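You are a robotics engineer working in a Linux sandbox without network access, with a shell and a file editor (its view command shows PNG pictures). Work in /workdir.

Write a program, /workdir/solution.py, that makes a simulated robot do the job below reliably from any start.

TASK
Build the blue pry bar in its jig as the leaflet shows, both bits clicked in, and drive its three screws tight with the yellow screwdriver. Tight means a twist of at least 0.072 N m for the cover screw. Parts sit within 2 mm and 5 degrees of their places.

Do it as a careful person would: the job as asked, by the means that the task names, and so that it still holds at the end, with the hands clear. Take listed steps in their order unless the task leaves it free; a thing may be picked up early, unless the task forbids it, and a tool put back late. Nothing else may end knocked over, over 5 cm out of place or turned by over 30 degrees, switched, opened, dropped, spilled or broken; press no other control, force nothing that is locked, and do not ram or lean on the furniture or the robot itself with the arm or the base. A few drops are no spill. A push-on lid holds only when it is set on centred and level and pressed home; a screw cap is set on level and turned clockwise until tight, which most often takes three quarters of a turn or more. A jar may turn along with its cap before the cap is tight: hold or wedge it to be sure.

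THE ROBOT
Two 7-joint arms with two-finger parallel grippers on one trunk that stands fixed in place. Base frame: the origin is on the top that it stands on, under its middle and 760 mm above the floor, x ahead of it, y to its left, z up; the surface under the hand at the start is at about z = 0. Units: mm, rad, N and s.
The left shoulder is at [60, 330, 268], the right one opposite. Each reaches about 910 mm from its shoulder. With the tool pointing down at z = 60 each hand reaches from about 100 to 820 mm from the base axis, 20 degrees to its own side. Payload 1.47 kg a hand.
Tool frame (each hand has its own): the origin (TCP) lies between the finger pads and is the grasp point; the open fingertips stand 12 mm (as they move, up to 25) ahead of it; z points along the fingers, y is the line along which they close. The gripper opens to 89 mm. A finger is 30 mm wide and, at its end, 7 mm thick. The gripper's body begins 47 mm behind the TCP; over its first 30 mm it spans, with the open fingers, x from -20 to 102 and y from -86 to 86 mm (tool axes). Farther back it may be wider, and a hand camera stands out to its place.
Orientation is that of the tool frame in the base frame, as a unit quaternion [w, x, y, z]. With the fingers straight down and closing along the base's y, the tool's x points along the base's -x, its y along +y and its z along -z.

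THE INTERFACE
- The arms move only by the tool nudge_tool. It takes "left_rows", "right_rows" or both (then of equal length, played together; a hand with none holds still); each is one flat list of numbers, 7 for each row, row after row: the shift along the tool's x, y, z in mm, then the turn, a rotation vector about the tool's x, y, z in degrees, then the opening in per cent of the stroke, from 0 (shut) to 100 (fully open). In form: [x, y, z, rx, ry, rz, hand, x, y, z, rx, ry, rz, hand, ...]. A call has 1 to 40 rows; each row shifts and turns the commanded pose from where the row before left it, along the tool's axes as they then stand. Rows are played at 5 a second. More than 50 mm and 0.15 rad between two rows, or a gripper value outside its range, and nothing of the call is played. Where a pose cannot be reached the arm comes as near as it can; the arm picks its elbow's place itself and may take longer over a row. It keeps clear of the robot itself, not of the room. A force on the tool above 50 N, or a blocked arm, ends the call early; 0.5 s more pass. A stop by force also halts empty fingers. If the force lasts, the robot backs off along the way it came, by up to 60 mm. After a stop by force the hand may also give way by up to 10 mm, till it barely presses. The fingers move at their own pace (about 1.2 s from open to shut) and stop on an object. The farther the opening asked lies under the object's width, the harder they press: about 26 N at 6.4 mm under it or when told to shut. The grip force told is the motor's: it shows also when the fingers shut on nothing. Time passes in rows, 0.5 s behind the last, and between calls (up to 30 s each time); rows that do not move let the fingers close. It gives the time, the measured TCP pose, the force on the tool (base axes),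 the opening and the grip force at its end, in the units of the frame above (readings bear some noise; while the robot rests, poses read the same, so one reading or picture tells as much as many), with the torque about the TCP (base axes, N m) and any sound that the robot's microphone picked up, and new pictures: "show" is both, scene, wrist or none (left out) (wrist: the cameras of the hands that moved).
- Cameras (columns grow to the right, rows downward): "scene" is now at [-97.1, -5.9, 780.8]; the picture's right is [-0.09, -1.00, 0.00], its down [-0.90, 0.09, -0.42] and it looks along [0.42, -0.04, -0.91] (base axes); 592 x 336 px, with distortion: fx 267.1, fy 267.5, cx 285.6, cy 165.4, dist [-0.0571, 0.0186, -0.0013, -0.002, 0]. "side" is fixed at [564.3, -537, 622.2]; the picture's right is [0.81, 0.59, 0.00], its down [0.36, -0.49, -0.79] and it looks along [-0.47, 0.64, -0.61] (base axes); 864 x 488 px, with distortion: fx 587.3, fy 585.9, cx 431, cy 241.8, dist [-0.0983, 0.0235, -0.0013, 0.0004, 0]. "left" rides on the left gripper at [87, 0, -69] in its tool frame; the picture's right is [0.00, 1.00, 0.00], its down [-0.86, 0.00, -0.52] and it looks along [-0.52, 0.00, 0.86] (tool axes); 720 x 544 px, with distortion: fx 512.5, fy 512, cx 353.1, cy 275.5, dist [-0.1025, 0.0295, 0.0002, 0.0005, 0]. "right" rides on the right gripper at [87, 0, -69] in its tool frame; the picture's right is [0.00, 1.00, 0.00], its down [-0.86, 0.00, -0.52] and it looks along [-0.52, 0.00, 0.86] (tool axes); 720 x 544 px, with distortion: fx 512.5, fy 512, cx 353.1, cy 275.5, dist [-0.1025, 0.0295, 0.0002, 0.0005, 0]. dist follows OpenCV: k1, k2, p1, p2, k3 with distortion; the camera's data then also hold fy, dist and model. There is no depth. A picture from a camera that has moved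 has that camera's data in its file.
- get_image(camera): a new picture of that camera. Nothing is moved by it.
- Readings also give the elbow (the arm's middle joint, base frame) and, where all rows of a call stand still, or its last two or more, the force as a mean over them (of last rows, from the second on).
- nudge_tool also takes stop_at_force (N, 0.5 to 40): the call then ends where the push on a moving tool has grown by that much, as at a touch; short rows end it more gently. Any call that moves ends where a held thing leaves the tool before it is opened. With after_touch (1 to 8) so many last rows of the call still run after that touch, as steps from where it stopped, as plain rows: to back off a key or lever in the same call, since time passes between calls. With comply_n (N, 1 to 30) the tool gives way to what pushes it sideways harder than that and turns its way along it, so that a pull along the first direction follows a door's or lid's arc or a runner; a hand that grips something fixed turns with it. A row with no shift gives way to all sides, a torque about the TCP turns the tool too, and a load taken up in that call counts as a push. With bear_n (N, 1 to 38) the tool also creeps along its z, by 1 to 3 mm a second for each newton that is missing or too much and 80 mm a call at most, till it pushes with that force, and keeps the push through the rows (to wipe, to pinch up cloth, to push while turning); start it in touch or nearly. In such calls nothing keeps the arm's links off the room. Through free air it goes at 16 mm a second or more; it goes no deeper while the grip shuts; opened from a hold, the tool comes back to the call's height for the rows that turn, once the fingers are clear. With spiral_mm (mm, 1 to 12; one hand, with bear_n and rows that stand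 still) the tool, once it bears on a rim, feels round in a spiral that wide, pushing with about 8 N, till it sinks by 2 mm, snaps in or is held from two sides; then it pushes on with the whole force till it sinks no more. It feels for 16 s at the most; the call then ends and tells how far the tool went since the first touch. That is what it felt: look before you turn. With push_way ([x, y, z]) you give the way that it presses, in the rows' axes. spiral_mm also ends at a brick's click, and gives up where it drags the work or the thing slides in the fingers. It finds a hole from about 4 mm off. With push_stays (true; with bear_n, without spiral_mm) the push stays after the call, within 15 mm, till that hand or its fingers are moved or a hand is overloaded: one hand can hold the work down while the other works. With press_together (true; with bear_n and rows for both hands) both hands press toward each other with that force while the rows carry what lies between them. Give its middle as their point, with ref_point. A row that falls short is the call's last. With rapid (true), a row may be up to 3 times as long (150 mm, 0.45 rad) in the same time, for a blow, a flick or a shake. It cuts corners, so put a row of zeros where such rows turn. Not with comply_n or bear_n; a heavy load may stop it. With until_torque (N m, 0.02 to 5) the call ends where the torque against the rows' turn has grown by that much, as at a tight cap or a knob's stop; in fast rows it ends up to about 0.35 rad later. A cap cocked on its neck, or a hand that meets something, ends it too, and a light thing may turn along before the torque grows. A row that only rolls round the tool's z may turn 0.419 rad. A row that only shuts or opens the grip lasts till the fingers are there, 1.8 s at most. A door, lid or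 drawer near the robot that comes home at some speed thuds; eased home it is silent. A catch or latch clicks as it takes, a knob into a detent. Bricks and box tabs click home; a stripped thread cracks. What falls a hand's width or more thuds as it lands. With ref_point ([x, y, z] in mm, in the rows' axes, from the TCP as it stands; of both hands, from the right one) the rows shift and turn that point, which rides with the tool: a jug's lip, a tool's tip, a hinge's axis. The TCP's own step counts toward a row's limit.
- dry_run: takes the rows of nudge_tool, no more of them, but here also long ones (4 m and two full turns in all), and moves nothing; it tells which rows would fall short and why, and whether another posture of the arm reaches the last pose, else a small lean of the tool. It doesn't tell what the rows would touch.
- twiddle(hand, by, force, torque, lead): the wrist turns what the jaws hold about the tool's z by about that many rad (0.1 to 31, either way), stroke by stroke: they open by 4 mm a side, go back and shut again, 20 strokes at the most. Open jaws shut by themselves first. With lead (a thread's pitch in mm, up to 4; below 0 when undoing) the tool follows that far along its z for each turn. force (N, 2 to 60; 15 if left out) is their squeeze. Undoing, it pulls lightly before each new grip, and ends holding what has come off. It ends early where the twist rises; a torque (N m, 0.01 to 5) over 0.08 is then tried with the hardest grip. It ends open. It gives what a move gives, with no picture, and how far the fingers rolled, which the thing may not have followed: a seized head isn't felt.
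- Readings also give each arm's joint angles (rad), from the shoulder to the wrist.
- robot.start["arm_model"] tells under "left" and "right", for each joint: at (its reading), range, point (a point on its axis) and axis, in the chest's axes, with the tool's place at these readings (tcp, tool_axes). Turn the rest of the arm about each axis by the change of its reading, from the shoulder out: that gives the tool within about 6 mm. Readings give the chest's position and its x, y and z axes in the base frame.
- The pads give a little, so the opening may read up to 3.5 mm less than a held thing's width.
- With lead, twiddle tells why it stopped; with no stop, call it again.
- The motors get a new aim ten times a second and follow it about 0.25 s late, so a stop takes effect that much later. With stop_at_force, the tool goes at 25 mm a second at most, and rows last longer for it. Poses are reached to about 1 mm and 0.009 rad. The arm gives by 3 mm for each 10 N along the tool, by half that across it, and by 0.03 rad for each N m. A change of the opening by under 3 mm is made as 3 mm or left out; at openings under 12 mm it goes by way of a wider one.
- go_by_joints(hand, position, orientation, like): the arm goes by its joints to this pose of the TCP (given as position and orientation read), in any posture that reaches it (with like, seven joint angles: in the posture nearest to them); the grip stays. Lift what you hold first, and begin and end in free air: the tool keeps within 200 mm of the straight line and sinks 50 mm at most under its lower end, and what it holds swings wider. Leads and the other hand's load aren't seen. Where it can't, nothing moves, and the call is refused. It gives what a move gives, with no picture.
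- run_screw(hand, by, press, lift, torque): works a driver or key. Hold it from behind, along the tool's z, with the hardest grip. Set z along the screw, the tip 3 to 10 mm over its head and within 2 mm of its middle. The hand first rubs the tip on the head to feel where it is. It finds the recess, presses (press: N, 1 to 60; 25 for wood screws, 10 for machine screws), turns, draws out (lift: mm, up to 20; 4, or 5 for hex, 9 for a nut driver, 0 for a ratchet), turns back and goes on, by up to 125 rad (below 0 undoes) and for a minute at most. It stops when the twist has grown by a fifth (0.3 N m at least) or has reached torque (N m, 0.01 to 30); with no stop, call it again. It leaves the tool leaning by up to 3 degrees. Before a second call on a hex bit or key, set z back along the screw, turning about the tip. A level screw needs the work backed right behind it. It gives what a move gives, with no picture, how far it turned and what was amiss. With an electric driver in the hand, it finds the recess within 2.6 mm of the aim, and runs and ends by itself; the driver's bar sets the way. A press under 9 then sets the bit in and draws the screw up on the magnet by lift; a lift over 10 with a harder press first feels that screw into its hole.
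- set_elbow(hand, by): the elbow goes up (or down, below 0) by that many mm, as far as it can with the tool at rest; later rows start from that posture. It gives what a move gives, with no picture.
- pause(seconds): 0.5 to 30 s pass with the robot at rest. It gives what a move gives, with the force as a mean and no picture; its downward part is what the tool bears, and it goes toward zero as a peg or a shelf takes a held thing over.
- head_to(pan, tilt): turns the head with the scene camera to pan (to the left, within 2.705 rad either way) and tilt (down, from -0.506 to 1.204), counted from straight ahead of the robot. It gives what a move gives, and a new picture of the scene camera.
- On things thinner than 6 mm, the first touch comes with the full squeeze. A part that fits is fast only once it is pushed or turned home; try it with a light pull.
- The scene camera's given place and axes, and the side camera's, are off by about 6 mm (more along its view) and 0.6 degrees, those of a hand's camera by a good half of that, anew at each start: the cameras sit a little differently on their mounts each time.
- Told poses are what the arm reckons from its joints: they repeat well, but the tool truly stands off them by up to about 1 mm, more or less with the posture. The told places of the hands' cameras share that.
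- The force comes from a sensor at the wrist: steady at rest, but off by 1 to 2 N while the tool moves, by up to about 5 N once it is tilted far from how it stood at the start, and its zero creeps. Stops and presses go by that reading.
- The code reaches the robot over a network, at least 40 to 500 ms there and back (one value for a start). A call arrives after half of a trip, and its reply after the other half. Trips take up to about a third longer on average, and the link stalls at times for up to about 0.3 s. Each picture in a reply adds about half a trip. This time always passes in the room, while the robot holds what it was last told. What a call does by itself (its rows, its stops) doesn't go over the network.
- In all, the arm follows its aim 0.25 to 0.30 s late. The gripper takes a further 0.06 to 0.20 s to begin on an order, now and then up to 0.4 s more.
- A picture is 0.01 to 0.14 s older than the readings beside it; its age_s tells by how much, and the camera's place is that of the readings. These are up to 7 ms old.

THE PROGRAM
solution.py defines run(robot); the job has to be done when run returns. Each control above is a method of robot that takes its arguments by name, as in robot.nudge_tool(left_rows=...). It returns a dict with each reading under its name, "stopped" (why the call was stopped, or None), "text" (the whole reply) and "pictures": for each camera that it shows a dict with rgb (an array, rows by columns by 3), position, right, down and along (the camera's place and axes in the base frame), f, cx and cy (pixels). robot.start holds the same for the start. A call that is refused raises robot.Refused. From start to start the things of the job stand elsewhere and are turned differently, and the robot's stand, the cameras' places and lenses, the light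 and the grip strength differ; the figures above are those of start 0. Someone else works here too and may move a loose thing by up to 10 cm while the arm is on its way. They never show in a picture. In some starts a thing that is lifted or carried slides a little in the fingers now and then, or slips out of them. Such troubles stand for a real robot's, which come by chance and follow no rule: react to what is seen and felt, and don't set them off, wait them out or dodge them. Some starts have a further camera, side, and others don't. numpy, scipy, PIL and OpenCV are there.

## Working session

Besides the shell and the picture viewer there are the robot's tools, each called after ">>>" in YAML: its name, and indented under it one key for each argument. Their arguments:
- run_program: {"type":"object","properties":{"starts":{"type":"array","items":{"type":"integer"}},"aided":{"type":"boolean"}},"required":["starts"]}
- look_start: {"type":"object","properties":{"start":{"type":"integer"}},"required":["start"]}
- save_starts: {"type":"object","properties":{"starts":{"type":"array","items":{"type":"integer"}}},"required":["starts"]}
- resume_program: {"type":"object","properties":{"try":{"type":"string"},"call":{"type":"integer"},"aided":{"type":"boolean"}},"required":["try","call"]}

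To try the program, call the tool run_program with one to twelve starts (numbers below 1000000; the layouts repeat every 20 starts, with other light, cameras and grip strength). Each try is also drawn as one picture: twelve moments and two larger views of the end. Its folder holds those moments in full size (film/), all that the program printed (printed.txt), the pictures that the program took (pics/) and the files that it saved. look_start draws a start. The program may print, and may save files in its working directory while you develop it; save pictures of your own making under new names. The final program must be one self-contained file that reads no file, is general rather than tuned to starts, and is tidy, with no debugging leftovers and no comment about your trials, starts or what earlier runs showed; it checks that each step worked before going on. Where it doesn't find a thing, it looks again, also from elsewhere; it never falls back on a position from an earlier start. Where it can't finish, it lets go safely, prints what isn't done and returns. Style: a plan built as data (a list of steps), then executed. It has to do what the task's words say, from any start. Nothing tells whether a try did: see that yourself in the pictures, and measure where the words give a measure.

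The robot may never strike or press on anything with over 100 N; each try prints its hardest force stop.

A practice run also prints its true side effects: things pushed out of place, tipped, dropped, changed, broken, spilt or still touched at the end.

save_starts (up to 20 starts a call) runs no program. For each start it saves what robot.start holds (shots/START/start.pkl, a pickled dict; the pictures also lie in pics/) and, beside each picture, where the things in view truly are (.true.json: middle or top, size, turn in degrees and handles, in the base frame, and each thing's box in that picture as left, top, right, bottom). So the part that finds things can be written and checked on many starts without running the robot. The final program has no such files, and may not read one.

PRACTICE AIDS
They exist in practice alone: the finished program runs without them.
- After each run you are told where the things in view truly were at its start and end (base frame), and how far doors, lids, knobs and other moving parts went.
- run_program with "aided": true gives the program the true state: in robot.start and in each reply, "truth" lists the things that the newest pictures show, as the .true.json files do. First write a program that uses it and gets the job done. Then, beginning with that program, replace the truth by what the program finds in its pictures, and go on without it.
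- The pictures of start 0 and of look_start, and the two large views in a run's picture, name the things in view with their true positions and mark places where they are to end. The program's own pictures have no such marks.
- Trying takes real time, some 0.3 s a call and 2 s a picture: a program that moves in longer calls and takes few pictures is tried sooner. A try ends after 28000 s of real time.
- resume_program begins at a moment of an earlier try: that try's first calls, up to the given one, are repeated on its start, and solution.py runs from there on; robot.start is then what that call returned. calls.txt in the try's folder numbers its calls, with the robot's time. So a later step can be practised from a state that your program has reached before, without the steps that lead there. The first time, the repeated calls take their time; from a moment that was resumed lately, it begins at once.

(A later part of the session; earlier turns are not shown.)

>>> run_program:
  starts: [470,476,462,464,472,473,475,479]

```text
start 470: the program ran to its end; ended at 1758 s after 482 calls; force stops 0; side effects: none; picture: runs/044_start470/film.png
truly, at the start (base frame, mm): pry bar jig middle [167.0, -279.0, 15.0], turned 96.0 degrees; pry bar back plate middle [196.0, 19.0, 24.0], turned -94.0 degrees; pry bar core middle [246.0, -35.0, 19.0], turned -90.0 degrees; pry bar cover plate middle [288.0, -30.0, 17.0], turned -90.0 degrees; pocket clip middle [162.0, 39.0, 19.0], turned -90.0 degrees; red banded bit middle [162.0, -15.0, 19.0], turned -90.0 degrees; green banded bit middle [162.0, -46.0, 19.0], turned -90.0 degrees; pry bar leaflet middle [425.0, -200.0, 133.0], turned -90.0 degrees; threadlocker cap middle [535.0, -530.0, 67.0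], turned -80.0 degrees; size eight star bit middle [422.0, -582.0, 23.0], turned 0.0 degrees; two millimetre hex bit middle [448.0, -582.0, 23.0], turned 0.0 degrees; size ten star bit middle [422.0, -606.0, 23.0], turned 0.0 degrees; threadlocker stick middle [535.0, -530.0, 34.0], turned -80.0 degrees; two and a half millimetre hex bit middle [448.0, -606.0, 23.0], turned 0.0 degrees; size fifteen star bit middle [422.0, -630.0, 23.0], turned 0.0 degrees; three millimetre hex bit middle [448.0, -630.0, 23.0], turned 0.0 degrees
truly, at the end (base frame, mm): pry bar jig middle [167.0, -281.0, 15.0], turned 96.0 degrees; pry bar back plate middle [169.0, -294.0, 30.0], turned 96.0 degrees; pry bar core middle [167.0, -280.0, 29.0], turned 96.0 degrees; pry bar cover plate middle [169.0, -293.0, 33.0], turned 96.0 degrees; pocket clip middle [173.0, -339.0, 38.0], turned 95.0 degrees; red banded bit middle [168.0, -283.0, 30.0], turned 96.0 degrees; green banded bit middle [165.0, -254.0, 30.0], turned 96.0 degrees; cover screw middle [170.0, -305.0, 31.0], turned -112.0 degrees; cover screw middle [161.0, -224.0, 31.0], turned -121.0 degrees; cover screw middle [175.0, -359.0, 32.0], turned -32.0 degrees
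truly, parts that move: calliper slide slides from 0 (shut) to 100 (open) mm: -0 at the start, -0 to -0 on the way, -0 at the end; kitchen scale tare button slides from 0 (shut) to 2 (open) mm: -0 at the start, -0 to -0 on the way, -0 at the end; surface cleaner bottle trigger turns from 0 (shut) to 20 (open) degrees: -0 at the start, -0 to -0 on the way, -0 at the end
The pry bar is built.

start 476: the program ran to its end; ended at 2430 s after 519 calls; force stops 0; side effects: none; picture: runs/044_start476/film.png
truly, at the start (base frame, mm): pry bar jig middle [193.0, -170.0, 15.0], turned 127.0 degrees; pry bar back plate middle [248.0, 175.0, 24.0], turned -87.0 degrees; pry bar core middle [290.0, 172.0, 19.0], turned -87.0 degrees; pry bar cover plate middle [332.0, 180.0, 17.0], turned -87.0 degrees; pocket clip middle [202.0, 241.0, 19.0], turned -87.0 degrees; red banded bit middle [205.0, 187.0, 19.0], turned -87.0 degrees; cover screw middle [211.0, 95.0, 18.0], turned -87.0 degrees; cover screw middle [200.0, 41.0, 8.0], turned -23.0 degrees; pry bar leaflet middle [475.0, 0.0, 133.0], turned -90.0 degrees; steel parts dish middle [360.0, 405.0, 21.0], turned -90.0 degrees; cross screwdriver middle [330.0, -160.0, 15.0], turned -90.0 degrees; tip-end screw middle [487.0, 603.0, 25.0], turned -97.0 degrees; polishing cloth middle [630.0, 431.0, 1.0], its own corners [[524.0, 531.0, 1.0], [527.0, 337.0, 1.0], [724.0, 337.0, 2.0], [722.0, 532.0, 2.0]], 100% lying open; cross bit middle [490.0, 628.0, 24.0], turned -97.0 degrees; pocket pry bar middle [493.0, 652.0, 22.0], turned -97.0 degrees; flat bit middle [494.0, 662.0, 24.0], turned -97.0 degrees
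truly, at the end (base frame, mm): pry bar jig middle [193.0, -170.0, 15.0], turned 127.0 degrees; pry bar back plate middle [201.0, -181.0, 30.0], turned 127.0 degrees; pry bar core middle [193.0, -170.0, 29.0], turned 126.0 degrees; pry bar cover plate middle [201.0, -181.0, 33.0], turned 126.0 degrees; pocket clip middle [229.0, -218.0, 38.0], turned 122.0 degrees; red banded bit middle [195.0, -173.0, 30.0], turned 126.0 degrees; green banded bit middle [178.0, -149.0, 30.0], turned 126.0 degrees; cover screw middle [240.0, -234.0, 32.0], turned -5.0 degrees; cover screw middle [159.0, -125.0, 31.0], turned -6.0 degrees; cover screw middle [208.0, -191.0, 31.0], turned 11.0 degrees
truly, parts that move: calliper slide slides from 0 (shut) to 100 (open) mm: -0 at the start, -0 to -0 on the way, -0 at the end
The pry bar is built.

start 462: the program ran to its end; ended at 1370 s after 373 calls; force stops 0; side effects: none; picture: runs/044_start462/film.png
truly, at the start (base frame, mm): pry bar jig middle [198.0, -257.0, 15.0], turned -90.0 degrees; pry bar back plate middle [247.0, 93.0, 24.0], turned -92.0 degrees; pry bar core middle [289.0, 86.0, 19.0], turned -92.0 degrees; pry bar cover plate middle [331.0, 90.0, 17.0], turned -92.0 degrees; pocket clip middle [207.0, 163.0, 19.0], turned -92.0 degrees; red banded bit middle [205.0, 109.0, 19.0], turned -92.0 degrees; green banded bit middle [204.0, 78.0, 19.0], turned -92.0 degrees; cover screw middle [218.0, -71.0, 8.0], turned -38.0 degrees; threadlocker cap middle [585.0, -430.0, 67.0], turned -80.0 degrees; pry bar leaflet middle [475.0, -100.0, 133.0], turned -90.0 degrees; threadlocker stick middle [585.0, -430.0, 34.0], turned -80.0 degrees; wristwatch middle [610.0, -240.0, 5.0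], turned -93.0 degrees; two millimetre hex bit middle [498.0, -482.0, 23.0], turned 0.0 degrees; size eight star bit middle [472.0, -482.0, 23.0], turned 0.0 degrees; cross screwdriver middle [302.0, -266.0, 15.0], turned -102.0 degrees; two and a half millimetre hex bit middle [498.0, -506.0, 23.0], turned 0.0 degrees
truly, at the end (base frame, mm): pry bar jig middle [199.0, -255.0, 15.0], turned -91.0 degrees; pry bar back plate middle [199.0, -242.0, 30.0], turned -92.0 degrees; pry bar core middle [199.0, -256.0, 29.0], turned -92.0 degrees; pry bar cover plate middle [199.0, -243.0, 33.0], turned -92.0 degrees; pocket clip middle [200.0, -196.0, 38.0], turned -94.0 degrees; red banded bit middle [199.0, -253.0, 30.0], turned -92.0 degrees; green banded bit middle [198.0, -284.0, 30.0], turned -92.0 degrees; cover screw middle [199.0, -231.0, 31.0], turned -161.0 degrees; cover screw middle [201.0, -177.0, 32.0], turned 155.0 degrees; cover screw middle [197.0, -313.0, 31.0], turned 54.0 degrees
truly, parts that move: calliper slide slides from 0 (shut) to 100 (open) mm: -0 at the start, -0 to -0 on the way, -0 at the end; kitchen scale tare button slides from 0 (shut) to 2 (open) mm: -0 at the start, -0 to -0 on the way, -0 at the end
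The pry bar is built.

start 464: the program ran to its end; ended at 1584 s after 429 calls; force stops 0; side effects: none; picture: runs/044_start464/film.png
truly, at the start (base frame, mm): pry bar jig middle [185.0, -250.0, 15.0], turned -90.0 degrees; pry bar back plate middle [181.0, 39.0, 24.0], turned -88.0 degrees; pry bar core middle [224.0, 35.0, 19.0], turned -88.0 degrees; pry bar cover plate middle [265.0, 42.0, 17.0], turned -88.0 degrees; pocket clip middle [137.0, 106.0, 19.0], turned -88.0 degrees; red banded bit middle [139.0, 52.0, 19.0], turned -88.0 degrees; green banded bit middle [140.0, 21.0, 19.0], turned -88.0 degrees; cover screw middle [177.0, -118.0, 8.0], turned 8.0 degrees; pry bar leaflet middle [412.0, -169.0, 133.0], turned -91.0 degrees; threadlocker cap middle [535.0, -480.0, 67.0], turned -80.0 degrees; size eight star bit middle [422.0, -532.0, 23.0], turned 0.0 degrees; two millimetre hex bit middle [448.0, -532.0, 23.0], turned 0.0 degrees; parts board middle [203.0, 34.0, 11.0], turned -88.0 degrees; size ten star bit middle [422.0, -556.0, 23.0], turned 0.0 degrees; threadlocker stick middle [535.0, -480.0, 34.0], turned -80.0 degrees; two and a half millimetre hex bit middle [448.0, -556.0, 23.0], turned 0.0 degrees
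truly, at the end (base frame, mm): pry bar jig middle [180.0, -250.0, 15.0], turned -92.0 degrees; pry bar back plate middle [181.0, -237.0, 30.0], turned -92.0 degrees; pry bar core middle [180.0, -250.0, 29.0], turned -92.0 degrees; pry bar cover plate middle [181.0, -237.0, 33.0], turned -92.0 degrees; pocket clip middle [183.0, -190.0, 38.0], turned -90.0 degrees; red banded bit middle [181.0, -248.0, 30.0], turned -92.0 degrees; green banded bit middle [180.0, -278.0, 30.0], turned -92.0 degrees; cover screw middle [181.0, -225.0, 31.0], turned -47.0 degrees; cover screw middle [183.0, -171.0, 32.0], turned -108.0 degrees; cover screw middle [179.0, -307.0, 31.0], turned 55.0 degrees
truly, parts that move: calliper slide slides from 0 (shut) to 100 (open) mm: -0 at the start, -0 to -0 on the way, -0 at the end; kitchen scale tare button slides from 0 (shut) to 2 (open) mm: -0 at the start, -0 to -0 on the way, -0 at the end
The pry bar is built.

start 472: the program ran to its end; ended at 2412 s after 745 calls; force stops 0; side effects: none; picture: runs/044_start472/film.png
truly, at the start (base frame, mm): pry bar jig middle [185.0, -250.0, 15.0], turned -90.0 degrees; pry bar back plate middle [204.0, 20.0, 24.0], turned -90.0 degrees; pry bar core middle [246.0, 15.0, 19.0], turned -90.0 degrees; pry bar cover plate middle [288.0, 21.0, 17.0], turned -90.0 degrees; pocket clip middle [162.0, 89.0, 19.0], turned -90.0 degrees; red banded bit middle [162.0, 35.0, 19.0], turned -90.0 degrees; green banded bit middle [162.0, 4.0, 19.0], turned -90.0 degrees; cover screw middle [162.0, -29.0, 18.0], turned -90.0 degrees; cover screw middle [162.0, -57.0, 18.0], turned -90.0 degrees; cover screw middle [162.0, -85.0, 18.0], turned -90.0 degrees; threadlocker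 cap middle [535.0, -480.0, 67.0], turned -80.0 degrees; threadlocker stick middle [535.0, -480.0, 34.0], turned -80.0 degrees; two millimetre hex bit middle [448.0, -532.0, 23.0], turned 0.0 degrees; size eight star bit middle [422.0, -532.0, 23.0], turned 0.0 degrees; pry bar leaflet middle [425.0, -150.0, 133.0], turned -90.0 degrees; two and a half millimetre hex bit middle [448.0, -556.0, 23.0], turned 0.0 degrees
truly, at the end (base frame, mm): pry bar jig middle [182.0, -251.0, 15.0], turned -91.0 degrees; pry bar back plate middle [182.0, -238.0, 30.0], turned -92.0 degrees; pry bar core middle [182.0, -251.0, 29.0], turned -92.0 degrees; pry bar cover plate middle [182.0, -237.0, 33.0], turned -92.0 degrees; pocket clip middle [184.0, -191.0, 38.0], turned -89.0 degrees; red banded bit middle [182.0, -248.0, 30.0], turned -92.0 degrees; green banded bit middle [181.0, -278.0, 30.0], turned -92.0 degrees; cover screw middle [184.0, -172.0, 32.0], turned 154.0 degrees; cover screw middle [183.0, -226.0, 31.0], turned 148.0 degrees; cover screw middle [180.0, -308.0, 31.0], turned 56.0 degrees
truly, parts that move: calliper slide slides from 0 (shut) to 100 (open) mm: -0 at the start, -0 to -0 on the way, -0 at the end; kitchen scale tare button slides from 0 (shut) to 2 (open) mm: -0 at the start, -0 to -0 on the way, -0 at the end; surface cleaner bottle trigger turns from 0 (shut) to 20 (open) degrees: -0 at the start, -0 to -0 on the way, -0 at the end
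Could not put the screwdriver back: the screwdriver is not in sight.
Not done: put the screwdriver back.

start 473: the program ran to its end; ended at 1356 s after 376 calls; force stops 0; side effects: none; picture: runs/044_start473/film.png
truly, at the start (base frame, mm): pry bar jig middle [235.0, -150.0, 15.0], turned -90.0 degrees; pry bar back plate middle [238.0, 118.0, 24.0], turned -85.0 degrees; pry bar core middle [280.0, 116.0, 19.0], turned -85.0 degrees; pry bar cover plate middle [321.0, 126.0, 17.0], turned -85.0 degrees; pocket clip middle [190.0, 183.0, 19.0], turned -85.0 degrees; red banded bit middle [195.0, 129.0, 19.0], turned -85.0 degrees; green banded bit middle [197.0, 98.0, 19.0], turned -85.0 degrees; cover screw middle [200.0, 65.0, 18.0], turned -85.0 degrees; cover screw middle [203.0, 37.0, 18.0], turned -85.0 degrees; cover screw middle [206.0, 9.0, 18.0], turned -85.0 degrees; pry bar leaflet middle [475.0, -50.0, 133.0], turned -90.0 degrees; cross screwdriver middle [327.0, -213.0, 15.0], turned -91.0 degrees; steel parts dish middle [360.0, 355.0, 21.0], turned -90.0 degrees; threadlocker cap middle [585.0, -380.0, 67.0], turned -80.0 degrees; threadlocker stick middle [585.0, -380.0, 34.0], turned -80.0 degrees; size eight star bit middle [472.0, -432.0, 23.0], turned 0.0 degrees
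truly, at the end (base frame, mm): pry bar jig middle [235.0, -150.0, 15.0], turned -90.0 degrees; pry bar back plate middle [235.0, -137.0, 30.0], turned -90.0 degrees; pry bar core middle [235.0, -150.0, 29.0], turned -90.0 degrees; pry bar cover plate middle [235.0, -137.0, 33.0], turned -90.0 degrees; pocket clip middle [235.0, -91.0, 38.0], turned -91.0 degrees; red banded bit middle [235.0, -147.0, 30.0], turned -90.0 degrees; green banded bit middle [235.0, -176.0, 30.0], turned -90.0 degrees; cover screw middle [235.0, -125.0, 31.0], turned -22.0 degrees; cover screw middle [235.0, -207.0, 31.0], turned 33.0 degrees; cover screw middle [235.0, -71.0, 32.0], turned 169.0 degrees
truly, parts that move: calliper slide slides from 0 (shut) to 100 (open) mm: -0 at the start, -0 to -0 on the way, -0 at the end; kitchen scale tare button slides from 0 (shut) to 2 (open) mm: -0 at the start, -0 to -0 on the way, -0 at the end
The pry bar is built.

start 475: the program ran to its end; ended at 1302 s after 384 calls; force stops 0; side effects: none; picture: runs/044_start475/film.png
truly, at the start (base frame, mm): pry bar jig middle [149.0, -192.0, 15.0], turned -89.0 degrees; pry bar back plate middle [203.0, 137.0, 24.0], turned -89.0 degrees; pry bar core middle [246.0, 133.0, 19.0], turned -89.0 degrees; pry bar cover plate middle [287.0, 140.0, 17.0], turned -89.0 degrees; pocket clip middle [160.0, 205.0, 19.0], turned -89.0 degrees; red banded bit middle [161.0, 151.0, 19.0], turned -89.0 degrees; green banded bit middle [162.0, 120.0, 19.0], turned -89.0 degrees; cover screw middle [151.0, 7.0, 8.0], turned 151.0 degrees; cover screw middle [163.0, 59.0, 18.0], turned -89.0 degrees; cover screw middle [164.0, 31.0, 18.0], turned -89.0 degrees; pry bar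 leaflet middle [427.0, -51.0, 133.0], turned -90.0 degrees; wristwatch middle [560.0, -190.0, 5.0], turned -93.0 degrees; bunch of keys middle [580.0, -10.0, 3.0], turned -60.0 degrees; cross screwdriver middle [258.0, -215.0, 15.0], turned -100.0 degrees; torch middle [650.0, -180.0, 22.0], turned -86.0 degrees; threadlocker cap middle [535.0, -380.0, 67.0], turned -80.0 degrees
truly, at the end (base frame, mm): pry bar jig middle [147.0, -190.0, 15.0], turned -89.0 degrees; pry bar back plate middle [147.0, -177.0, 30.0], turned -88.0 degrees; pry bar core middle [148.0, -191.0, 29.0], turned -89.0 degrees; pry bar cover plate middle [147.0, -177.0, 33.0], turned -89.0 degrees; pocket clip middle [146.0, -131.0, 38.0], turned -89.0 degrees; red banded bit middle [147.0, -187.0, 30.0], turned -89.0 degrees; green banded bit middle [148.0, -218.0, 30.0], turned -89.0 degrees; cover screw middle [145.0, -111.0, 32.0], turned -6.0 degrees; cover screw middle [149.0, -247.0, 31.0], turned 145.0 degrees; cover screw middle [147.0, -165.0, 31.0], turned -33.0 degrees
truly, parts that move: calliper slide slides from 0 (shut) to 100 (open) mm: -0 at the start, -0 to -0 on the way, -0 at the end; surface cleaner bottle trigger turns from 0 (shut) to 20 (open) degrees: -0 at the start, -0 to -0 on the way, -0 at the end
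The pry bar is built.

start 479: the program ran to its end; ended at 1236 s after 332 calls; force stops 0; side effects: none; picture: runs/044_start479/film.png
truly, at the start (base frame, mm): pry bar jig middle [187.0, -121.0, 15.0], turned 154.0 degrees; pry bar back plate middle [237.0, 177.0, 24.0], turned -87.0 degrees; pry bar core middle [279.0, 174.0, 19.0], turned -87.0 degrees; pry bar cover plate middle [321.0, 182.0, 17.0], turned -87.0 degrees; pocket clip middle [191.0, 243.0, 19.0], turned -87.0 degrees; red banded bit middle [194.0, 189.0, 19.0], turned -87.0 degrees; green banded bit middle [196.0, 158.0, 19.0], turned -87.0 degrees; cover screw middle [198.0, 125.0, 18.0], turned -87.0 degrees; cover screw middle [199.0, 97.0, 18.0], turned -87.0 degrees; cover screw middle [201.0, 69.0, 18.0], turned -87.0 degrees; pry bar leaflet middle [475.0, 0.0, 133.0], turned -90.0 degrees; steel parts dish middle [360.0, 405.0, 21.0], turned -90.0 degrees; cross screwdriver middle [330.0, -160.0, 15.0], turned -90.0 degrees; kitchen scale tare button middle [364.0, 584.0, 19.0], slid to -0.0 (shut 0.0, open 2.0); wallet middle [660.0, 170.0, 9.0], turned -83.0 degrees; tip-end screw middle [459.0, 619.0, 25.0], turned -78.0 degrees
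truly, at the end (base frame, mm): pry bar jig middle [187.0, -121.0, 15.0], turned 154.0 degrees; pry bar back plate middle [199.0, -127.0, 30.0], turned 154.0 degrees; pry bar core middle [186.0, -121.0, 29.0], turned 154.0 degrees; pry bar cover plate middle [198.0, -127.0, 33.0], turned 154.0 degrees; pocket clip middle [240.0, -147.0, 38.0], turned 152.0 degrees; red banded bit middle [188.0, -122.0, 30.0], turned 154.0 degrees; green banded bit middle [162.0, -109.0, 30.0], turned 154.0 degrees; cover screw middle [258.0, -156.0, 32.0], turned 40.0 degrees; cover screw middle [209.0, -132.0, 31.0], turned 37.0 degrees; cover screw middle [135.0, -97.0, 31.0], turned -152.0 degrees
truly, parts that move: kitchen scale tare button slides from 0 (shut) to 2 (open) mm: -0 at the start, -0 to -0 on the way, -0 at the end; calliper slide slides from 0 (shut) to 100 (open) mm: -0 at the start, -0 to -0 on the way, -0 at the end
The pry bar is built.
```

```bash
cd /workdir; for s in 470 476 462 464 472 473 475 479; do echo == $s; grep -n TROUBLE runs/044_start$s/dbg.txt | cut -c1-170; done
```

```text
== 470
24:#52 TROUBLE the jig is not where it was 
38:#86 TROUBLE the back plate is not where it was 
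46:#96 TROUBLE the back plate is not where it was 
243:#445 TROUBLE the jig is not where it was 
== 476
== 462
== 464
233:#403 TROUBLE the right hand stopped short: stopped in row 6 (right hand): the held thing left the tool; the commanded pose is now the measured one 
== 472
159:#244 TROUBLE the right hand stopped short: stopped in row 32 (right hand): the held thing left the tool; the commanded pose is now the measured one 
164:#259 TROUBLE the screwdriver is not where it was 
169:#269 TROUBLE the screwdriver is not where it was 
176:#295 TROUBLE the right hand stopped short: out of reach 
177:#298 TROUBLE the right hand stopped short: out of reach 
178:#301 TROUBLE the right hand stopped short: out of reach 
215:#385 TROUBLE the right hand stopped short: stopped in row 4 (right hand): the arm was blocked (arm near the robot's body); the commanded pose is now the measured one 
222:#400 TROUBLE the right hand stopped short: stopped in row 4 (right hand): the arm was blocked (arm near the robot's body); the commanded pose is now the measured one 
287:#538 TROUBLE the fingers missed the screwdriver 
292:#558 TROUBLE the fingers missed the screwdriver 
297:#578 TROUBLE the fingers missed the screwdriver 
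301:#585 TROUBLE the right hand stopped short: stopped in row 14 (right hand): the held thing left the tool; the commanded pose is now the measured one 
308:#594 TROUBLE the screwdriver is not where it was 
316:#609 TROUBLE the right hand stopped short: stopped in row 10 (right hand): the held thing left the tool; the commanded pose is now the measured one 
323:#637 TROUBLE the screwdriver is not where it was 
326:#653 TROUBLE the screwdriver is not in sight 
332:#678 TROUBLE the screwdriver is not where it was 
335:#694 TROUBLE the screwdriver is not in sight 
342:#726 TROUBLE the screwdriver is not in sight 
345:#742 TROUBLE the screwdriver is not in sight 
== 473
== 475
153:#216 TROUBLE the front screw is not in its seat 
== 479
```

View /workdir/runs/044_start472/film.png

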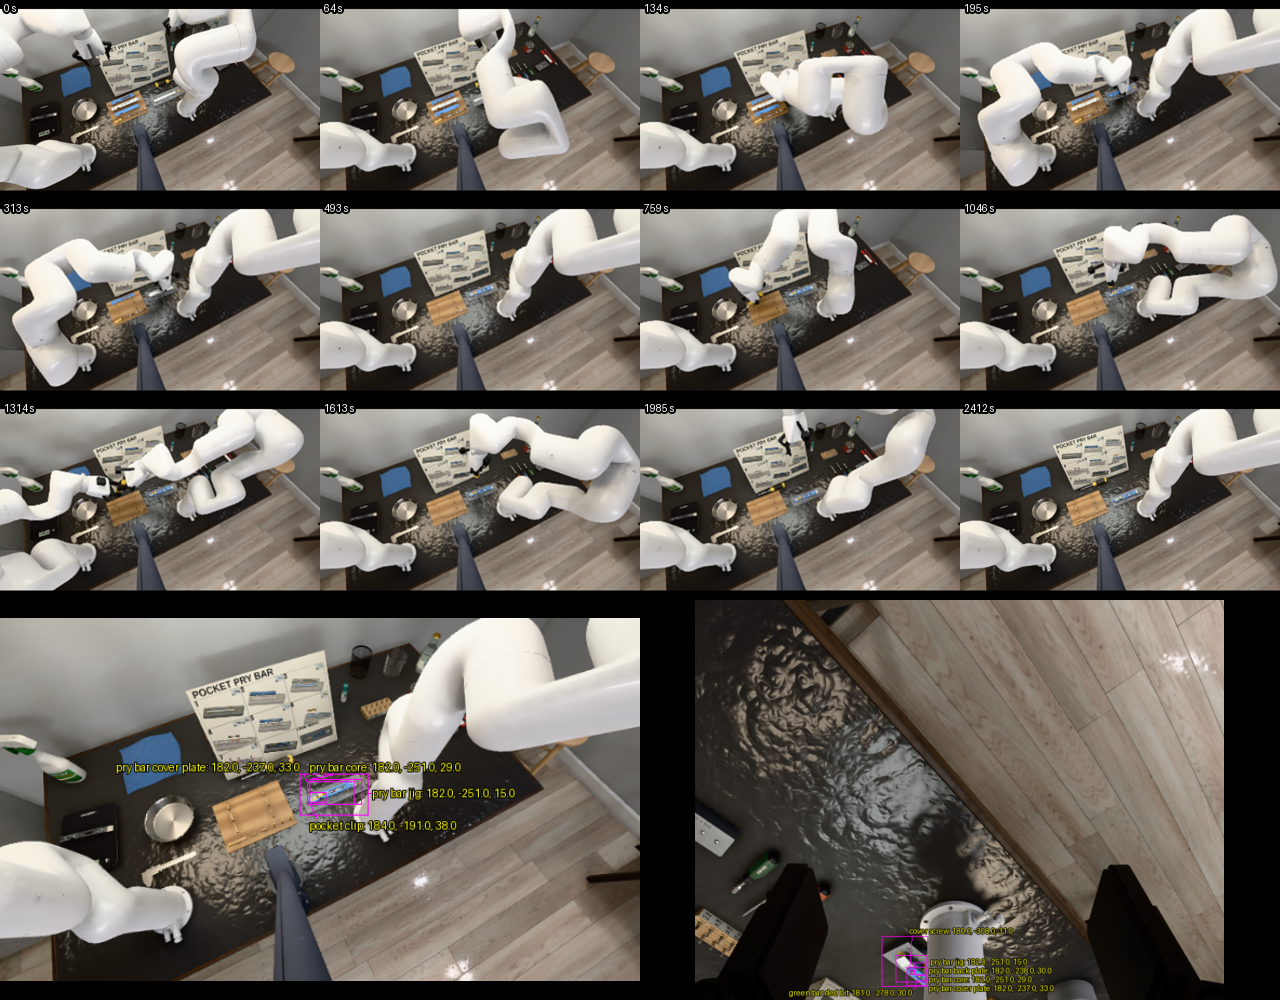

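```bash
cd /workdir; sed -n '150,350p' runs/044_start472/dbg.txt | cut -c1-230
```

```text
#230   jig 0.70 [226.6 -236.8 -0.8|0.0 -0.1 -93.0]
#230   placed 0.72 0.81 [-0.4 0.2 -0.1|0.0 -0.0 0.0] [-0.5 -0.4 -0.1|0.0 -0.0 -0.0]
#230 == step 18 ('rear screw',) cpu 72
#230 screwdriver survey 0.63 [163.4 -481.7 13.0|0.0 -0.1 1.4] 0.34 [266.3 -477.5 15.1|-0.0 0.1 -176.4] 0.14 [214.4 -290.5 2.3|-0.0 0.1 82.0] 0.13 [199.0 -286.3 2.2|0.0 0.1 71.5]
#237   first 0.67 [161.1 -478.4 16.0|-0.0 0.3 -1.2] 0.16 [265.6 -485.4 20.3|0.0 0.6 175.4]
#238   second 0.49 [161.5 -478.9 17.6|-0.0 2.4 -0.9]
#242   gripped 0.87 33.50 [-0.2, -0.8, 0.0] [203.4 -480.0 32.5|-179.9 -0.1 -0.9]
#243 meeting right [270.0 -16.7 169.7|-180.0 -88.7 90.0]
#244 HEARD heard: thud
#244 TROUBLE the right hand stopped short: stopped in row 32 (right hand): the held thing left the tool; the commanded pose is now the measured one 
#252 jig 1.30 [226.1 -237.0 -0.8|-0.7 -0.7 -93.1] 0.87 [226.1 -237.0 -0.9|-0.7 -0.7 -93.1]
#252 screwdriver survey 0.65 [322.1 18.7 8.1|-0.1 0.4 110.9] 0.43 [292.0 109.9 3.0|0.0 -0.4 -72.6] 0.33 [264.7 107.1 19.4|0.0 -0.0 -61.5]
#258   first 0.46 [309.1 4.0 17.8|0.0 0.5 105.2] 0.18 [288.1 76.4 10.1|-0.0 0.4 -71.6]
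#259   second 0.08 [309.1 4.2 18.3|0.0 0.4 105.2]
#259 TROUBLE the screwdriver is not where it was 
#266 jig 1.07 [226.6 -236.3 -2.0|-0.8 -0.9 -92.9] 0.88 [226.6 -236.3 -2.1|-0.8 -0.8 -92.9]
#266 screwdriver survey 0.70 [316.1 12.4 15.3|-0.0 0.3 108.8] 0.39 [286.8 116.5 21.6|-0.0 0.1 -74.6]
#268   first 0.44 [309.4 4.2 18.4|0.0 0.4 105.3] 0.17 [287.0 87.4 23.6|-0.0 -0.0 -72.6]
#269   second 0.13 [309.4 4.2 18.8|0.0 0.9 105.3]
#269 TROUBLE the screwdriver is not where it was 
#276 jig 1.16 [226.7 -236.4 -1.0|-0.5 -0.6 -93.1] 0.86 [226.7 -236.4 -1.0|-0.5 -0.6 -93.1]
#285 screwdriver rummaged 0.43 [316.0 10.4 38.6|-127.0 7.0 109.0] 0.42 [316.0 10.4 38.4|-127.4 6.8 109.1] 0.42 [316.0 10.4 38.4|-127.4 6.8 109.1] 0.39 [316.1 10.6 39.5|-127.9 6.4 109.3]
#285   grip 351 right 16.66 [296.0 66.5 42.7|-180.0 0.0 -71.0] 33.19 12 3.94 False False
#288   close 0.32 [311.1 12.1 40.6|85.3 10.1 107.4] 0.30 [311.0 12.4 39.1|84.4 9.2 107.3] 0.25 [311.1 11.7 39.8|91.2 6.4 107.2]
#288   grip 364 right 19.05 [293.9 68.6 42.9|-180.0 0.0 -72.6] 30.35 12 3.29 False False
#292   gripped -1.02 29.60 [-0.3, -0.6, 0.0] [294.0 68.8 42.2|180.0 0.0 -72.8]
#295 TROUBLE the right hand stopped short: out of reach 
#298 TROUBLE the right hand stopped short: out of reach 
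#301 TROUBLE the right hand stopped short: out of reach 
#311 jig 1.30 [226.3 -236.7 -2.0|-0.9 -0.6 -93.2] 0.88 [226.3 -236.7 -2.1|-0.9 -0.6 -93.2]
#311 screwdriver survey 0.62 [156.8 -483.1 12.7|-0.0 0.6 2.2] 0.35 [260.1 -473.8 18.2|-0.0 0.1 -174.9] 0.32 [337.2 -460.2 5.0|0.0 -0.2 -172.5] 0.15 [238.1 -95.2 23.0|0.0 -0.1 -94.8]
#312   first 0.53 [155.7 -478.0 16.9|0.1 0.2 -0.8] 0.17 [255.3 -480.6 12.5|-0.0 0.6 178.9]
#313   second 0.30 [155.3 -478.2 17.4|0.1 1.7 -0.5]
#317   gripped 0.98 30.00 [-0.4, -0.5, -0.1] [197.7 -479.2 32.5|180.0 0.1 -0.6]
#318 meeting right [269.9 -15.4 210.9|180.0 89.2 -90.0]
#323   driver 0.31 [0.2 0.0 -0.5|-0.0 1.1 -0.1]
#326   taken 26.80 [-0.1, 1.2, 2.1]
#333 meeting left [274.0 23.7 176.0|-179.8 45.1 80.3]
#338   driver 0.57 [0.0 -0.3 -0.5|0.0 1.2 0.2]
#341   taken 30.00 [-2.7, -0.4, 0.6]
#349   tip 0.76 [0.8, -0.3, 174.1] [-0.5, 0.1, 174.1]
#349   jig 0.79 [225.2 -236.9 -0.1|-0.1 -0.1 -93.3]
#350   jig 0.83 [225.6 -236.5 0.2|-0.0 -0.1 -93.3]
#353   touched -2.29 [-0.2, -0.2, -0.1] [-0.5, -0.3, 176.3]
#355   turned 16.23 None [223.3, -162.8, 44.3] 1.20 29.60
#358   tip 0.84 [-8.0, -0.2, 176.3] [-0.0, -0.3, 176.3]
#358   jig 0.82 [225.3 -237.2 0.3|-0.0 0.0 -93.0]
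#359   tip 0.89 [-8.1, -0.1, 176.3] [-8.0, -0.2, 176.3]
#359   jig 0.83 [225.6 -237.6 0.5|-0.0 0.0 -93.1]
#360   jig 0.85 [225.1 -237.2 0.2|-0.0 -0.0 -93.1]
#362   touched 0.69 [-0.1, -0.2, 0.0] [-8.4, -0.3, 175.8]
#364   turned 8.62 the twist has grown [230.9, -154.0, 37.7] 3.99 29.60
#367   tip 0.89 [-13.1, 0.1, 175.7] [-7.8, -0.1, 175.7]
#367   jig 0.83 [225.1 -237.2 0.6|-0.0 0.0 -93.1]
#368   tip 0.89 [-13.1, 0.0, 175.7] [-13.1, 0.1, 175.7]
#368   jig 0.81 [225.0 -237.4 0.6|-0.0 0.0 -93.1]
#369   jig 0.84 [225.1 -237.3 0.8|-0.0 -0.1 -93.2]
#372   touched 1.07 [-0.8, -0.2, 0.4] [-13.1, -0.0, 174.5]
#374   turned 0.05 the twist has grown [231.3, -158.6, 38.3] 4.00 29.60
#376 == step 19 ('middle screw',) cpu 120
#377   tip 0.87 [-14.4, 0.3, 174.7] [-12.7, 0.0, 174.7]
#377   jig 0.81 [225.1 -236.5 0.3|-0.0 0.0 -93.1]
#378   jig 0.83 [225.4 -237.4 0.4|-0.0 0.0 -93.2]
#380   touched 0.84 [-0.1, -0.4, 0.2] [-14.7, 1.0, 173.6]
#384   turned 6.70 the twist has grown [224.2, -212.5, 40.4] 5.83 29.60
#385 TROUBLE the right hand stopped short: stopped in row 4 (right hand): the arm was blocked (arm near the robot's body); the commanded pose is now the measured one 
#391 jig 1.23 [225.9 -236.7 -0.1|-1.3 -0.2 -93.1] 0.84 [225.9 -236.6 0.1|-1.3 -0.1 -93.1]
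#392   tip 0.76 [-17.4, 0.1, 173.9] [-14.1, 0.3, 173.9]
#392   jig 0.78 [225.1 -237.2 0.3|-0.1 -0.0 -93.1]
#393   jig 0.79 [225.2 -237.2 0.3|-0.1 -0.0 -93.3]
#396   touched 0.25 [-0.2, -0.2, -0.7] [-17.7, 0.7, 173.9]
#399   turned 7.75 the twist has grown [222.5, -213.3, 40.6] 6.73 29.60
#400 TROUBLE the right hand stopped short: stopped in row 4 (right hand): the arm was blocked (arm near the robot's body); the commanded pose is now the measured one 
#406 jig 1.30 [226.0 -237.3 -0.9|-0.2 -0.4 -92.9] 0.89 [226.0 -237.3 -0.9|-0.2 -0.4 -92.9]
#407   tip 0.87 [-22.4, 0.2, 173.7] [-17.3, 0.1, 173.7]
#407   jig 0.81 [225.3 -237.0 0.2|-0.0 0.0 -92.9]
#408   tip 0.89 [-22.4, 0.2, 173.7] [-22.4, 0.2, 173.7]
#408   jig 0.80 [225.2 -237.1 0.2|-0.0 0.0 -93.0]
#409   jig 0.83 [225.0 -237.3 0.4|-0.1 0.0 -93.0]
#411   touched 1.03 [-0.6, 0.1, 0.1] [-22.8, 0.3, 172.5]
#414   turned 6.34 the bit has left its recess [222.4, -219.5, 36.9] 6.59 29.60
#416 meeting right [266.0 -22.8 205.7|180.0 -48.6 80.0]
#421   driver 0.60 [-0.5 -0.1 0.0|0.0 -0.2 -0.6]
#424   taken 26.40 [-1.0, 1.2, 0.8]
#431 meeting left [274.2 23.8 176.2|-180.0 45.0 80.0]
#436   driver 0.52 [-1.1 0.0 0.0|-0.0 0.4 -0.1]
#439   taken 29.60 [-3.2, -0.4, 0.7]
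#447   tip 0.84 [-3.2, -0.6, 173.9] [0.1, 0.1, 173.9]
#447   jig 0.81 [225.3 -237.0 0.1|-0.0 0.1 -93.1]
#448   jig 0.84 [225.4 -237.5 0.2|-0.0 0.1 -93.0]
#450   touched -1.61 [-0.8, -0.2, 0.3] [-4.3, -0.0, 175.3]
#452   turned 8.01 the twist has grown [227.4, -210.8, 35.9] 1.90 29.10
#455   tip 0.87 [-3.5, -0.0, 175.4] [-3.7, -0.6, 175.4]
#455   jig 0.79 [225.7 -237.3 0.5|-0.0 0.1 -92.7]
#456   jig 0.80 [225.7 -237.9 0.3|-0.0 0.1 -92.6]
#458   touched 6.57 [-0.2, 0.3, 0.5] [-2.3, 0.2, 169.0]
#460   turned 0.05 the twist has grown [227.4, -212.9, 38.3] 1.06 29.10
#462 == step 20 ('front screw',) cpu 139
#463   tip 0.87 [-1.5, -0.2, 169.2] [-1.2, -0.0, 169.2]
#463   jig 0.75 [225.7 -237.5 0.3|-0.0 0.0 -93.5]
#464   jig 0.75 [225.4 -237.2 -0.3|-0.0 0.1 -93.5]
#466   touched -0.57 [-0.7, -0.3, 0.7] [-2.7, -0.0, 169.9]
#468   turned 11.15 None [220.6, -295.3, 44.0] 1.06 29.10
#471   tip 0.89 [-1.0, -0.2, 169.8] [-1.7, -0.2, 169.8]
#471   jig 0.75 [225.1 -237.1 0.2|-0.1 0.1 -93.2]
#472   jig 0.77 [225.3 -237.4 -0.2|-0.1 0.1 -93.5]
#475   touched 3.06 [-0.7, 0.1, 0.3] [-0.5, -0.3, 166.8]
#477   turned 11.15 None [220.4, -295.8, 42.6] 0.49 29.10
#480   tip 0.87 [-1.9, -0.2, 166.9] [0.1, -0.2, 166.9]
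#480   jig 0.71 [225.8 -237.5 0.3|-0.1 0.1 -93.6]
#481   jig 0.73 [225.3 -237.4 -0.3|-0.1 0.1 -93.4]
#483   touched -0.06 [-0.3, -0.3, 0.3] [-2.5, -0.4, 166.8]
#485   turned 4.76 the bit has found no recess [226.6, -288.8, 33.5] 0.90 28.80
#488   tip 0.76 [1.3, -0.2, 167.0] [-1.9, -0.2, 167.0]
#488   jig 0.74 [225.7 -237.1 0.4|-0.1 0.0 -93.4]
#489   jig 0.77 [225.4 -237.3 -0.3|-0.1 0.1 -93.5]
#491   touched 7.53 [0.2, 0.2, 0.4] [3.1, -0.8, 159.7]
#493   turned 0.07 the twist has grown [223.4, -295.0, 37.4] 1.39 28.80
#496   tip 0.78 [2.7, -0.3, 159.9] [3.8, -0.2, 159.9]
#496   jig 0.70 [225.4 -237.4 0.3|-0.0 0.0 -93.5]
#497   jig 0.74 [225.2 -237.2 -0.4|-0.1 0.1 -93.3]
#499   touched -0.04 [0.3, -0.9, 0.3] [1.8, -0.5, 159.7]
#501   turned 0.05 the twist has grown [224.1, -295.9, 37.1] 1.15 28.80
#503 == step 21 check_bar cpu 144
#508   bar 0.84 0.65 [0.1 0.2 -0.5|-0.1 0.2 -0.5]
#508 == step 22 slide_jig_back cpu 145
#508 slide left [-56.7 0.0 28.5|180.0 -20.0 0.0] 60.06
#509   jig 0.69 [226.7 -237.1 -0.4|-0.1 0.1 -93.3]
#513   lifted 0.90 0.00
#514   lifted 13.00 0.10
#515   slid [-46.7, -13.6, -0.0] [-41.9, -13.3, 1.5] [4.7, 2.3, -12.4] 66.00 False
#516   slid [-4.5, 0.0, -0.0] [-46.2, -13.3, 1.4] [4.6, 2.0, -12.3] 66.00 False
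#520   jig 0.66 [182.1 -250.5 -0.2|-0.1 0.1 -91.6]
#520 == step 23 return_driver cpu 151
#524 meeting right [266.3 -21.3 201.5|180.0 -44.5 80.0]
#529   driver 0.66 [-2.0 0.0 -0.3|0.0 -1.1 -0.4]
#532   taken 24.00 [0.2, 1.9, 0.3]
#538 TROUBLE the fingers missed the screwdriver 
#544 jig 1.27 [181.8 -250.6 -1.6|-1.5 0.6 -91.6] 0.87 [181.9 -250.7 -0.9|-1.5 0.5 -91.5]
#544 meeting right [266.3 -21.3 201.5|180.0 -44.5 80.0]
#549   driver 0.66 [-1.9 0.3 -0.1|0.0 -0.7 -0.4]
#552   taken 24.40 [0.5, 1.7, 0.0]
#558 TROUBLE the fingers missed the screwdriver 
#564 jig 1.25 [181.9 -250.6 -0.8|-1.4 0.4 -91.7] 0.85 [181.9 -250.5 -0.7|-1.4 0.4 -91.7]
#564 meeting right [266.3 -21.3 201.5|180.0 -44.5 80.0]
#569   driver 0.57 [-1.9 0.4 0.2|0.0 -0.0 -0.3]
#572   taken 24.00 [-0.8, 1.8, 0.2]
#578 TROUBLE the fingers missed the screwdriver 
#584 jig 1.24 [182.1 -250.6 1.1|-1.2 0.2 -91.5] 0.85 [182.1 -250.5 1.2|-1.2 0.2 -91.5]
#584 meeting right [266.3 -21.3 201.5|180.0 -44.5 80.0]
#585 HEARD heard: thud
#585 TROUBLE the right hand stopped short: stopped in row 14 (right hand): the held thing left the tool; the commanded pose is now the measured one 
#592 jig 1.24 [181.6 -250.9 -1.0|-1.4 0.2 -91.5] 0.88 [181.7 -250.8 -0.8|-1.3 0.1 -91.5]
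#592 screwdriver survey 0.95 [326.4 -153.4 15.9|0.1 0.0 90.4] 0.43 [311.6 -153.2 11.7|0.0 -0.0 84.0] 0.42 [326.9 -50.6 15.6|-0.0 -0.2 -92.1]
#592   home [-63.5 33.7 -4.8|0.2 2.8 -176.3]
#592 screwdriver survey 0.95 [326.4 -153.4 15.9|0.1 0.0 90.4] 0.43 [311.6 -153.2 11.7|0.0 -0.0 84.0] 0.42 [326.9 -50.6 15.6|-0.0 -0.2 -92.1]
#593   first 0.66 [323.7 -150.8 20.4|0.1 -0.0 89.0] 0.19 [325.7 -51.4 12.7|0.1 -0.4 -91.8]
#594   second 0.25 [323.8 -151.0 19.7|0.1 -0.0 89.1]
#594 TROUBLE the screwdriver is not where it was 
#601 jig 1.27 [182.0 -250.6 -0.2|-1.3 0.2 -91.6] 0.85 [182.0 -250.6 -0.2|-1.3 0.2 -91.6]
#601 screwdriver survey 0.91 [325.5 -152.6 15.0|-0.0 0.3 88.0] 0.43 [326.9 -49.7 15.6|-0.0 -0.2 -91.8]
#601   home [-64.2 32.7 -5.6|-0.0 3.1 -178.8]
#601 screwdriver survey 0.91 [325.5 -152.6 15.0|-0.0 0.3 88.0] 0.43 [326.9 -49.7 15.6|-0.0 -0.2 -91.8]
#602   first 0.57 [323.2 -151.5 19.4|-0.0 0.3 87.5] 0.23 [326.2 -54.4 10.0|0.0 -0.0 -92.5]
#603   second 0.56 [323.6 -152.5 18.7|-0.0 1.8 87.4]
#607   gripped 1.02 33.50 [-0.7, -0.3, 0.2] [325.6 -110.6 33.8|-179.9 -0.1 87.2]
#609 TROUBLE the right hand stopped short: stopped in row 10 (right hand): the held thing left the tool; the commanded pose is now the measured one 
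#617 jig 1.27 [181.5 -250.6 0.0|-1.6 0.0 -91.6] 0.86 [182.0 -250.7 -0.9|-1.4 0.5 -91.6]
#626 screwdriver survey 0.20 [180.2 -294.5 8.6|0.0 0.1 94.6] 0.14 [173.1 -289.7 15.9|-0.0 -0.2 88.9] 0.13 [165.7 -272.6 11.6|0.0 0.1 79.0] 0.12 [195.5 -294.6 27.1|0.0 0.4 98.7]
#626   home [85.8 -104.3 -4.9|0.4 2.9 -172.2]
#635 screwdriver survey 0.20 [180.2 -294.5 8.6|0.0 0.1 94.6] 0.19 [273.8 -152.1 22.6|-0.0 0.0 -167.0] 0.19 [180.7 -297.3 2.3|0.0 0.2 88.2] 0.17 [191.4 -112.6 28.5|-0.0 0.0 -91.0]
#636   first 0.24 [180.4 -116.7 17.5|0.0 0.4 -89.7] 0.20 [195.4 -115.9 5.9|-0.0 -0.3 -96.0]
#637   second 0.22 [180.4 -116.7 18.1|0.0 0.5 -89.7]
#637 TROUBLE the screwdriver is not where it was 
#644 jig 1.31 [181.3 -250.8 -0.5|-1.4 0.1 -91.6] 0.89 [181.3 -250.8 -0.5|-1.4 0.0 -91.6]
#653 screwdriver survey 0.20 [171.1 -303.0 9.7|-0.0 -0.0 85.1] 0.15 [188.8 -304.0 9.7|0.0 -0.2 90.0] 0.14 [176.3 -285.7 22.8|-0.0 -0.0 91.6] 0.14 [168.7 -298.0 3.2|0.0 -0.1 83.4]
#653 TROUBLE the screwdriver is not in sight 
#659 jig 1.24 [181.3 -251.1 -1.6|-1.8 -0.2 -91.4] 0.84 [181.6 -250.8 -0.1|-1.6 0.2 -91.4]
#668 screwdriver survey 0.21 [113.4 -196.2 7.5|0.0 0.3 7.9] 0.21 [174.9 -366.9 19.0|-0.0 0.0 90.3] 0.19 [90.1 -186.3 18.6|0.0 0.1 5.7] 0.18 [167.3 -213.4 8.5|-0.0 -0.0 -93.8]
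#668   home [-8.3 -176.5 -10.6|-2.7 0.8 101.1]
#677 screwdriver survey 0.21 [113.4 -196.2 7.5|0.0 0.3 7.9] 0.20 [168.4 -301.9 8.2|0.0 0.0 82.6] 0.19 [90.1 -186.3 18.6|0.0 0.1 5.7] 0.17 [171.9 -300.0 2.3|-0.0 -0.0 90.7]
#678   first 0.13 [172.5 -303.4 7.5|-0.0 0.5 90.8] 0.09 [174.7 -281.8 10.3|-0.0 0.2 95.2]
#678 TROUBLE the screwdriver is not where it was 
#685 jig 0.87 [181.9 -250.7 -0.8|-1.5 0.0 -91.4] 0.87 [181.9 -250.7 -0.8|-1.6 0.0 -91.4]
#694 screwdriver survey 0.19 [168.4 -272.9 3.3|0.0 0.0 84.9] 0.18 [183.3 -292.0 15.7|0.0 0.0 89.7] 0.17 [170.1 -302.9 5.2|0.0 0.1 84.6] 0.16 [170.8 -294.4 8.2|0.0 0.0 82.5]
#694 TROUBLE the screwdriver is not in sight 
#700 jig 1.28 [182.1 -251.0 -1.0|-1.4 0.5 -91.6] 0.87 [182.1 -251.0 -0.9|-1.4 0.5 -91.6]
#709 screwdriver survey 0.23 [169.1 -292.6 5.1|0.0 -0.0 83.6] 0.17 [183.0 -295.1 9.3|0.0 0.1 93.3] 0.16 [166.1 -278.2 9.2|-0.0 0.1 81.4] 0.15 [179.8 -290.0 15.6|-0.0 -0.0 84.2]
#709   home [84.8 -115.5 -8.5|-0.2 2.8 176.8]
#718 screwdriver rummaged 0.14 [167.4 -290.4 40.2|-59.5 2.5 79.4] 0.14 [167.4 -290.4 40.2|-59.5 2.5 79.4] 0.14 [166.6 -290.4 39.7|-59.9 2.5 79.2] 0.14 [166.7 -290.4 39.6|-58.0 2.4 79.2]
#718   grip 144 left 12.40 [175.2 -249.4 64.3|180.0 15.0 79.4] 31.12 12 2.08 False True
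#726   close 0.10 [198.5 -297.7 25.4|165.1 2.9 102.8] 0.10 [198.5 -297.7 25.4|165.1 2.9 102.8] 0.10 [198.5 -297.6 26.0|165.4 3.0 102.8]
#726 TROUBLE the screwdriver is not in sight 
#733 jig 0.87 [181.8 -250.4 -1.4|-1.6 -0.1 -91.4] 0.86 [181.5 -251.1 -3.2|-1.8 -0.5 -91.4]
#742 screwdriver survey 0.19 [185.4 -293.1 22.3|0.0 -0.0 89.8] 0.16 [174.3 -237.0 19.7|0.0 0.1 83.3] 0.16 [175.0 -294.4 8.3|-0.0 -0.0 86.1] 0.15 [175.4 -303.7 8.9|-0.0 -0.1 92.4]
#742 TROUBLE the screwdriver is not in sight 
#742 == step 24 clear_hands cpu 254
```

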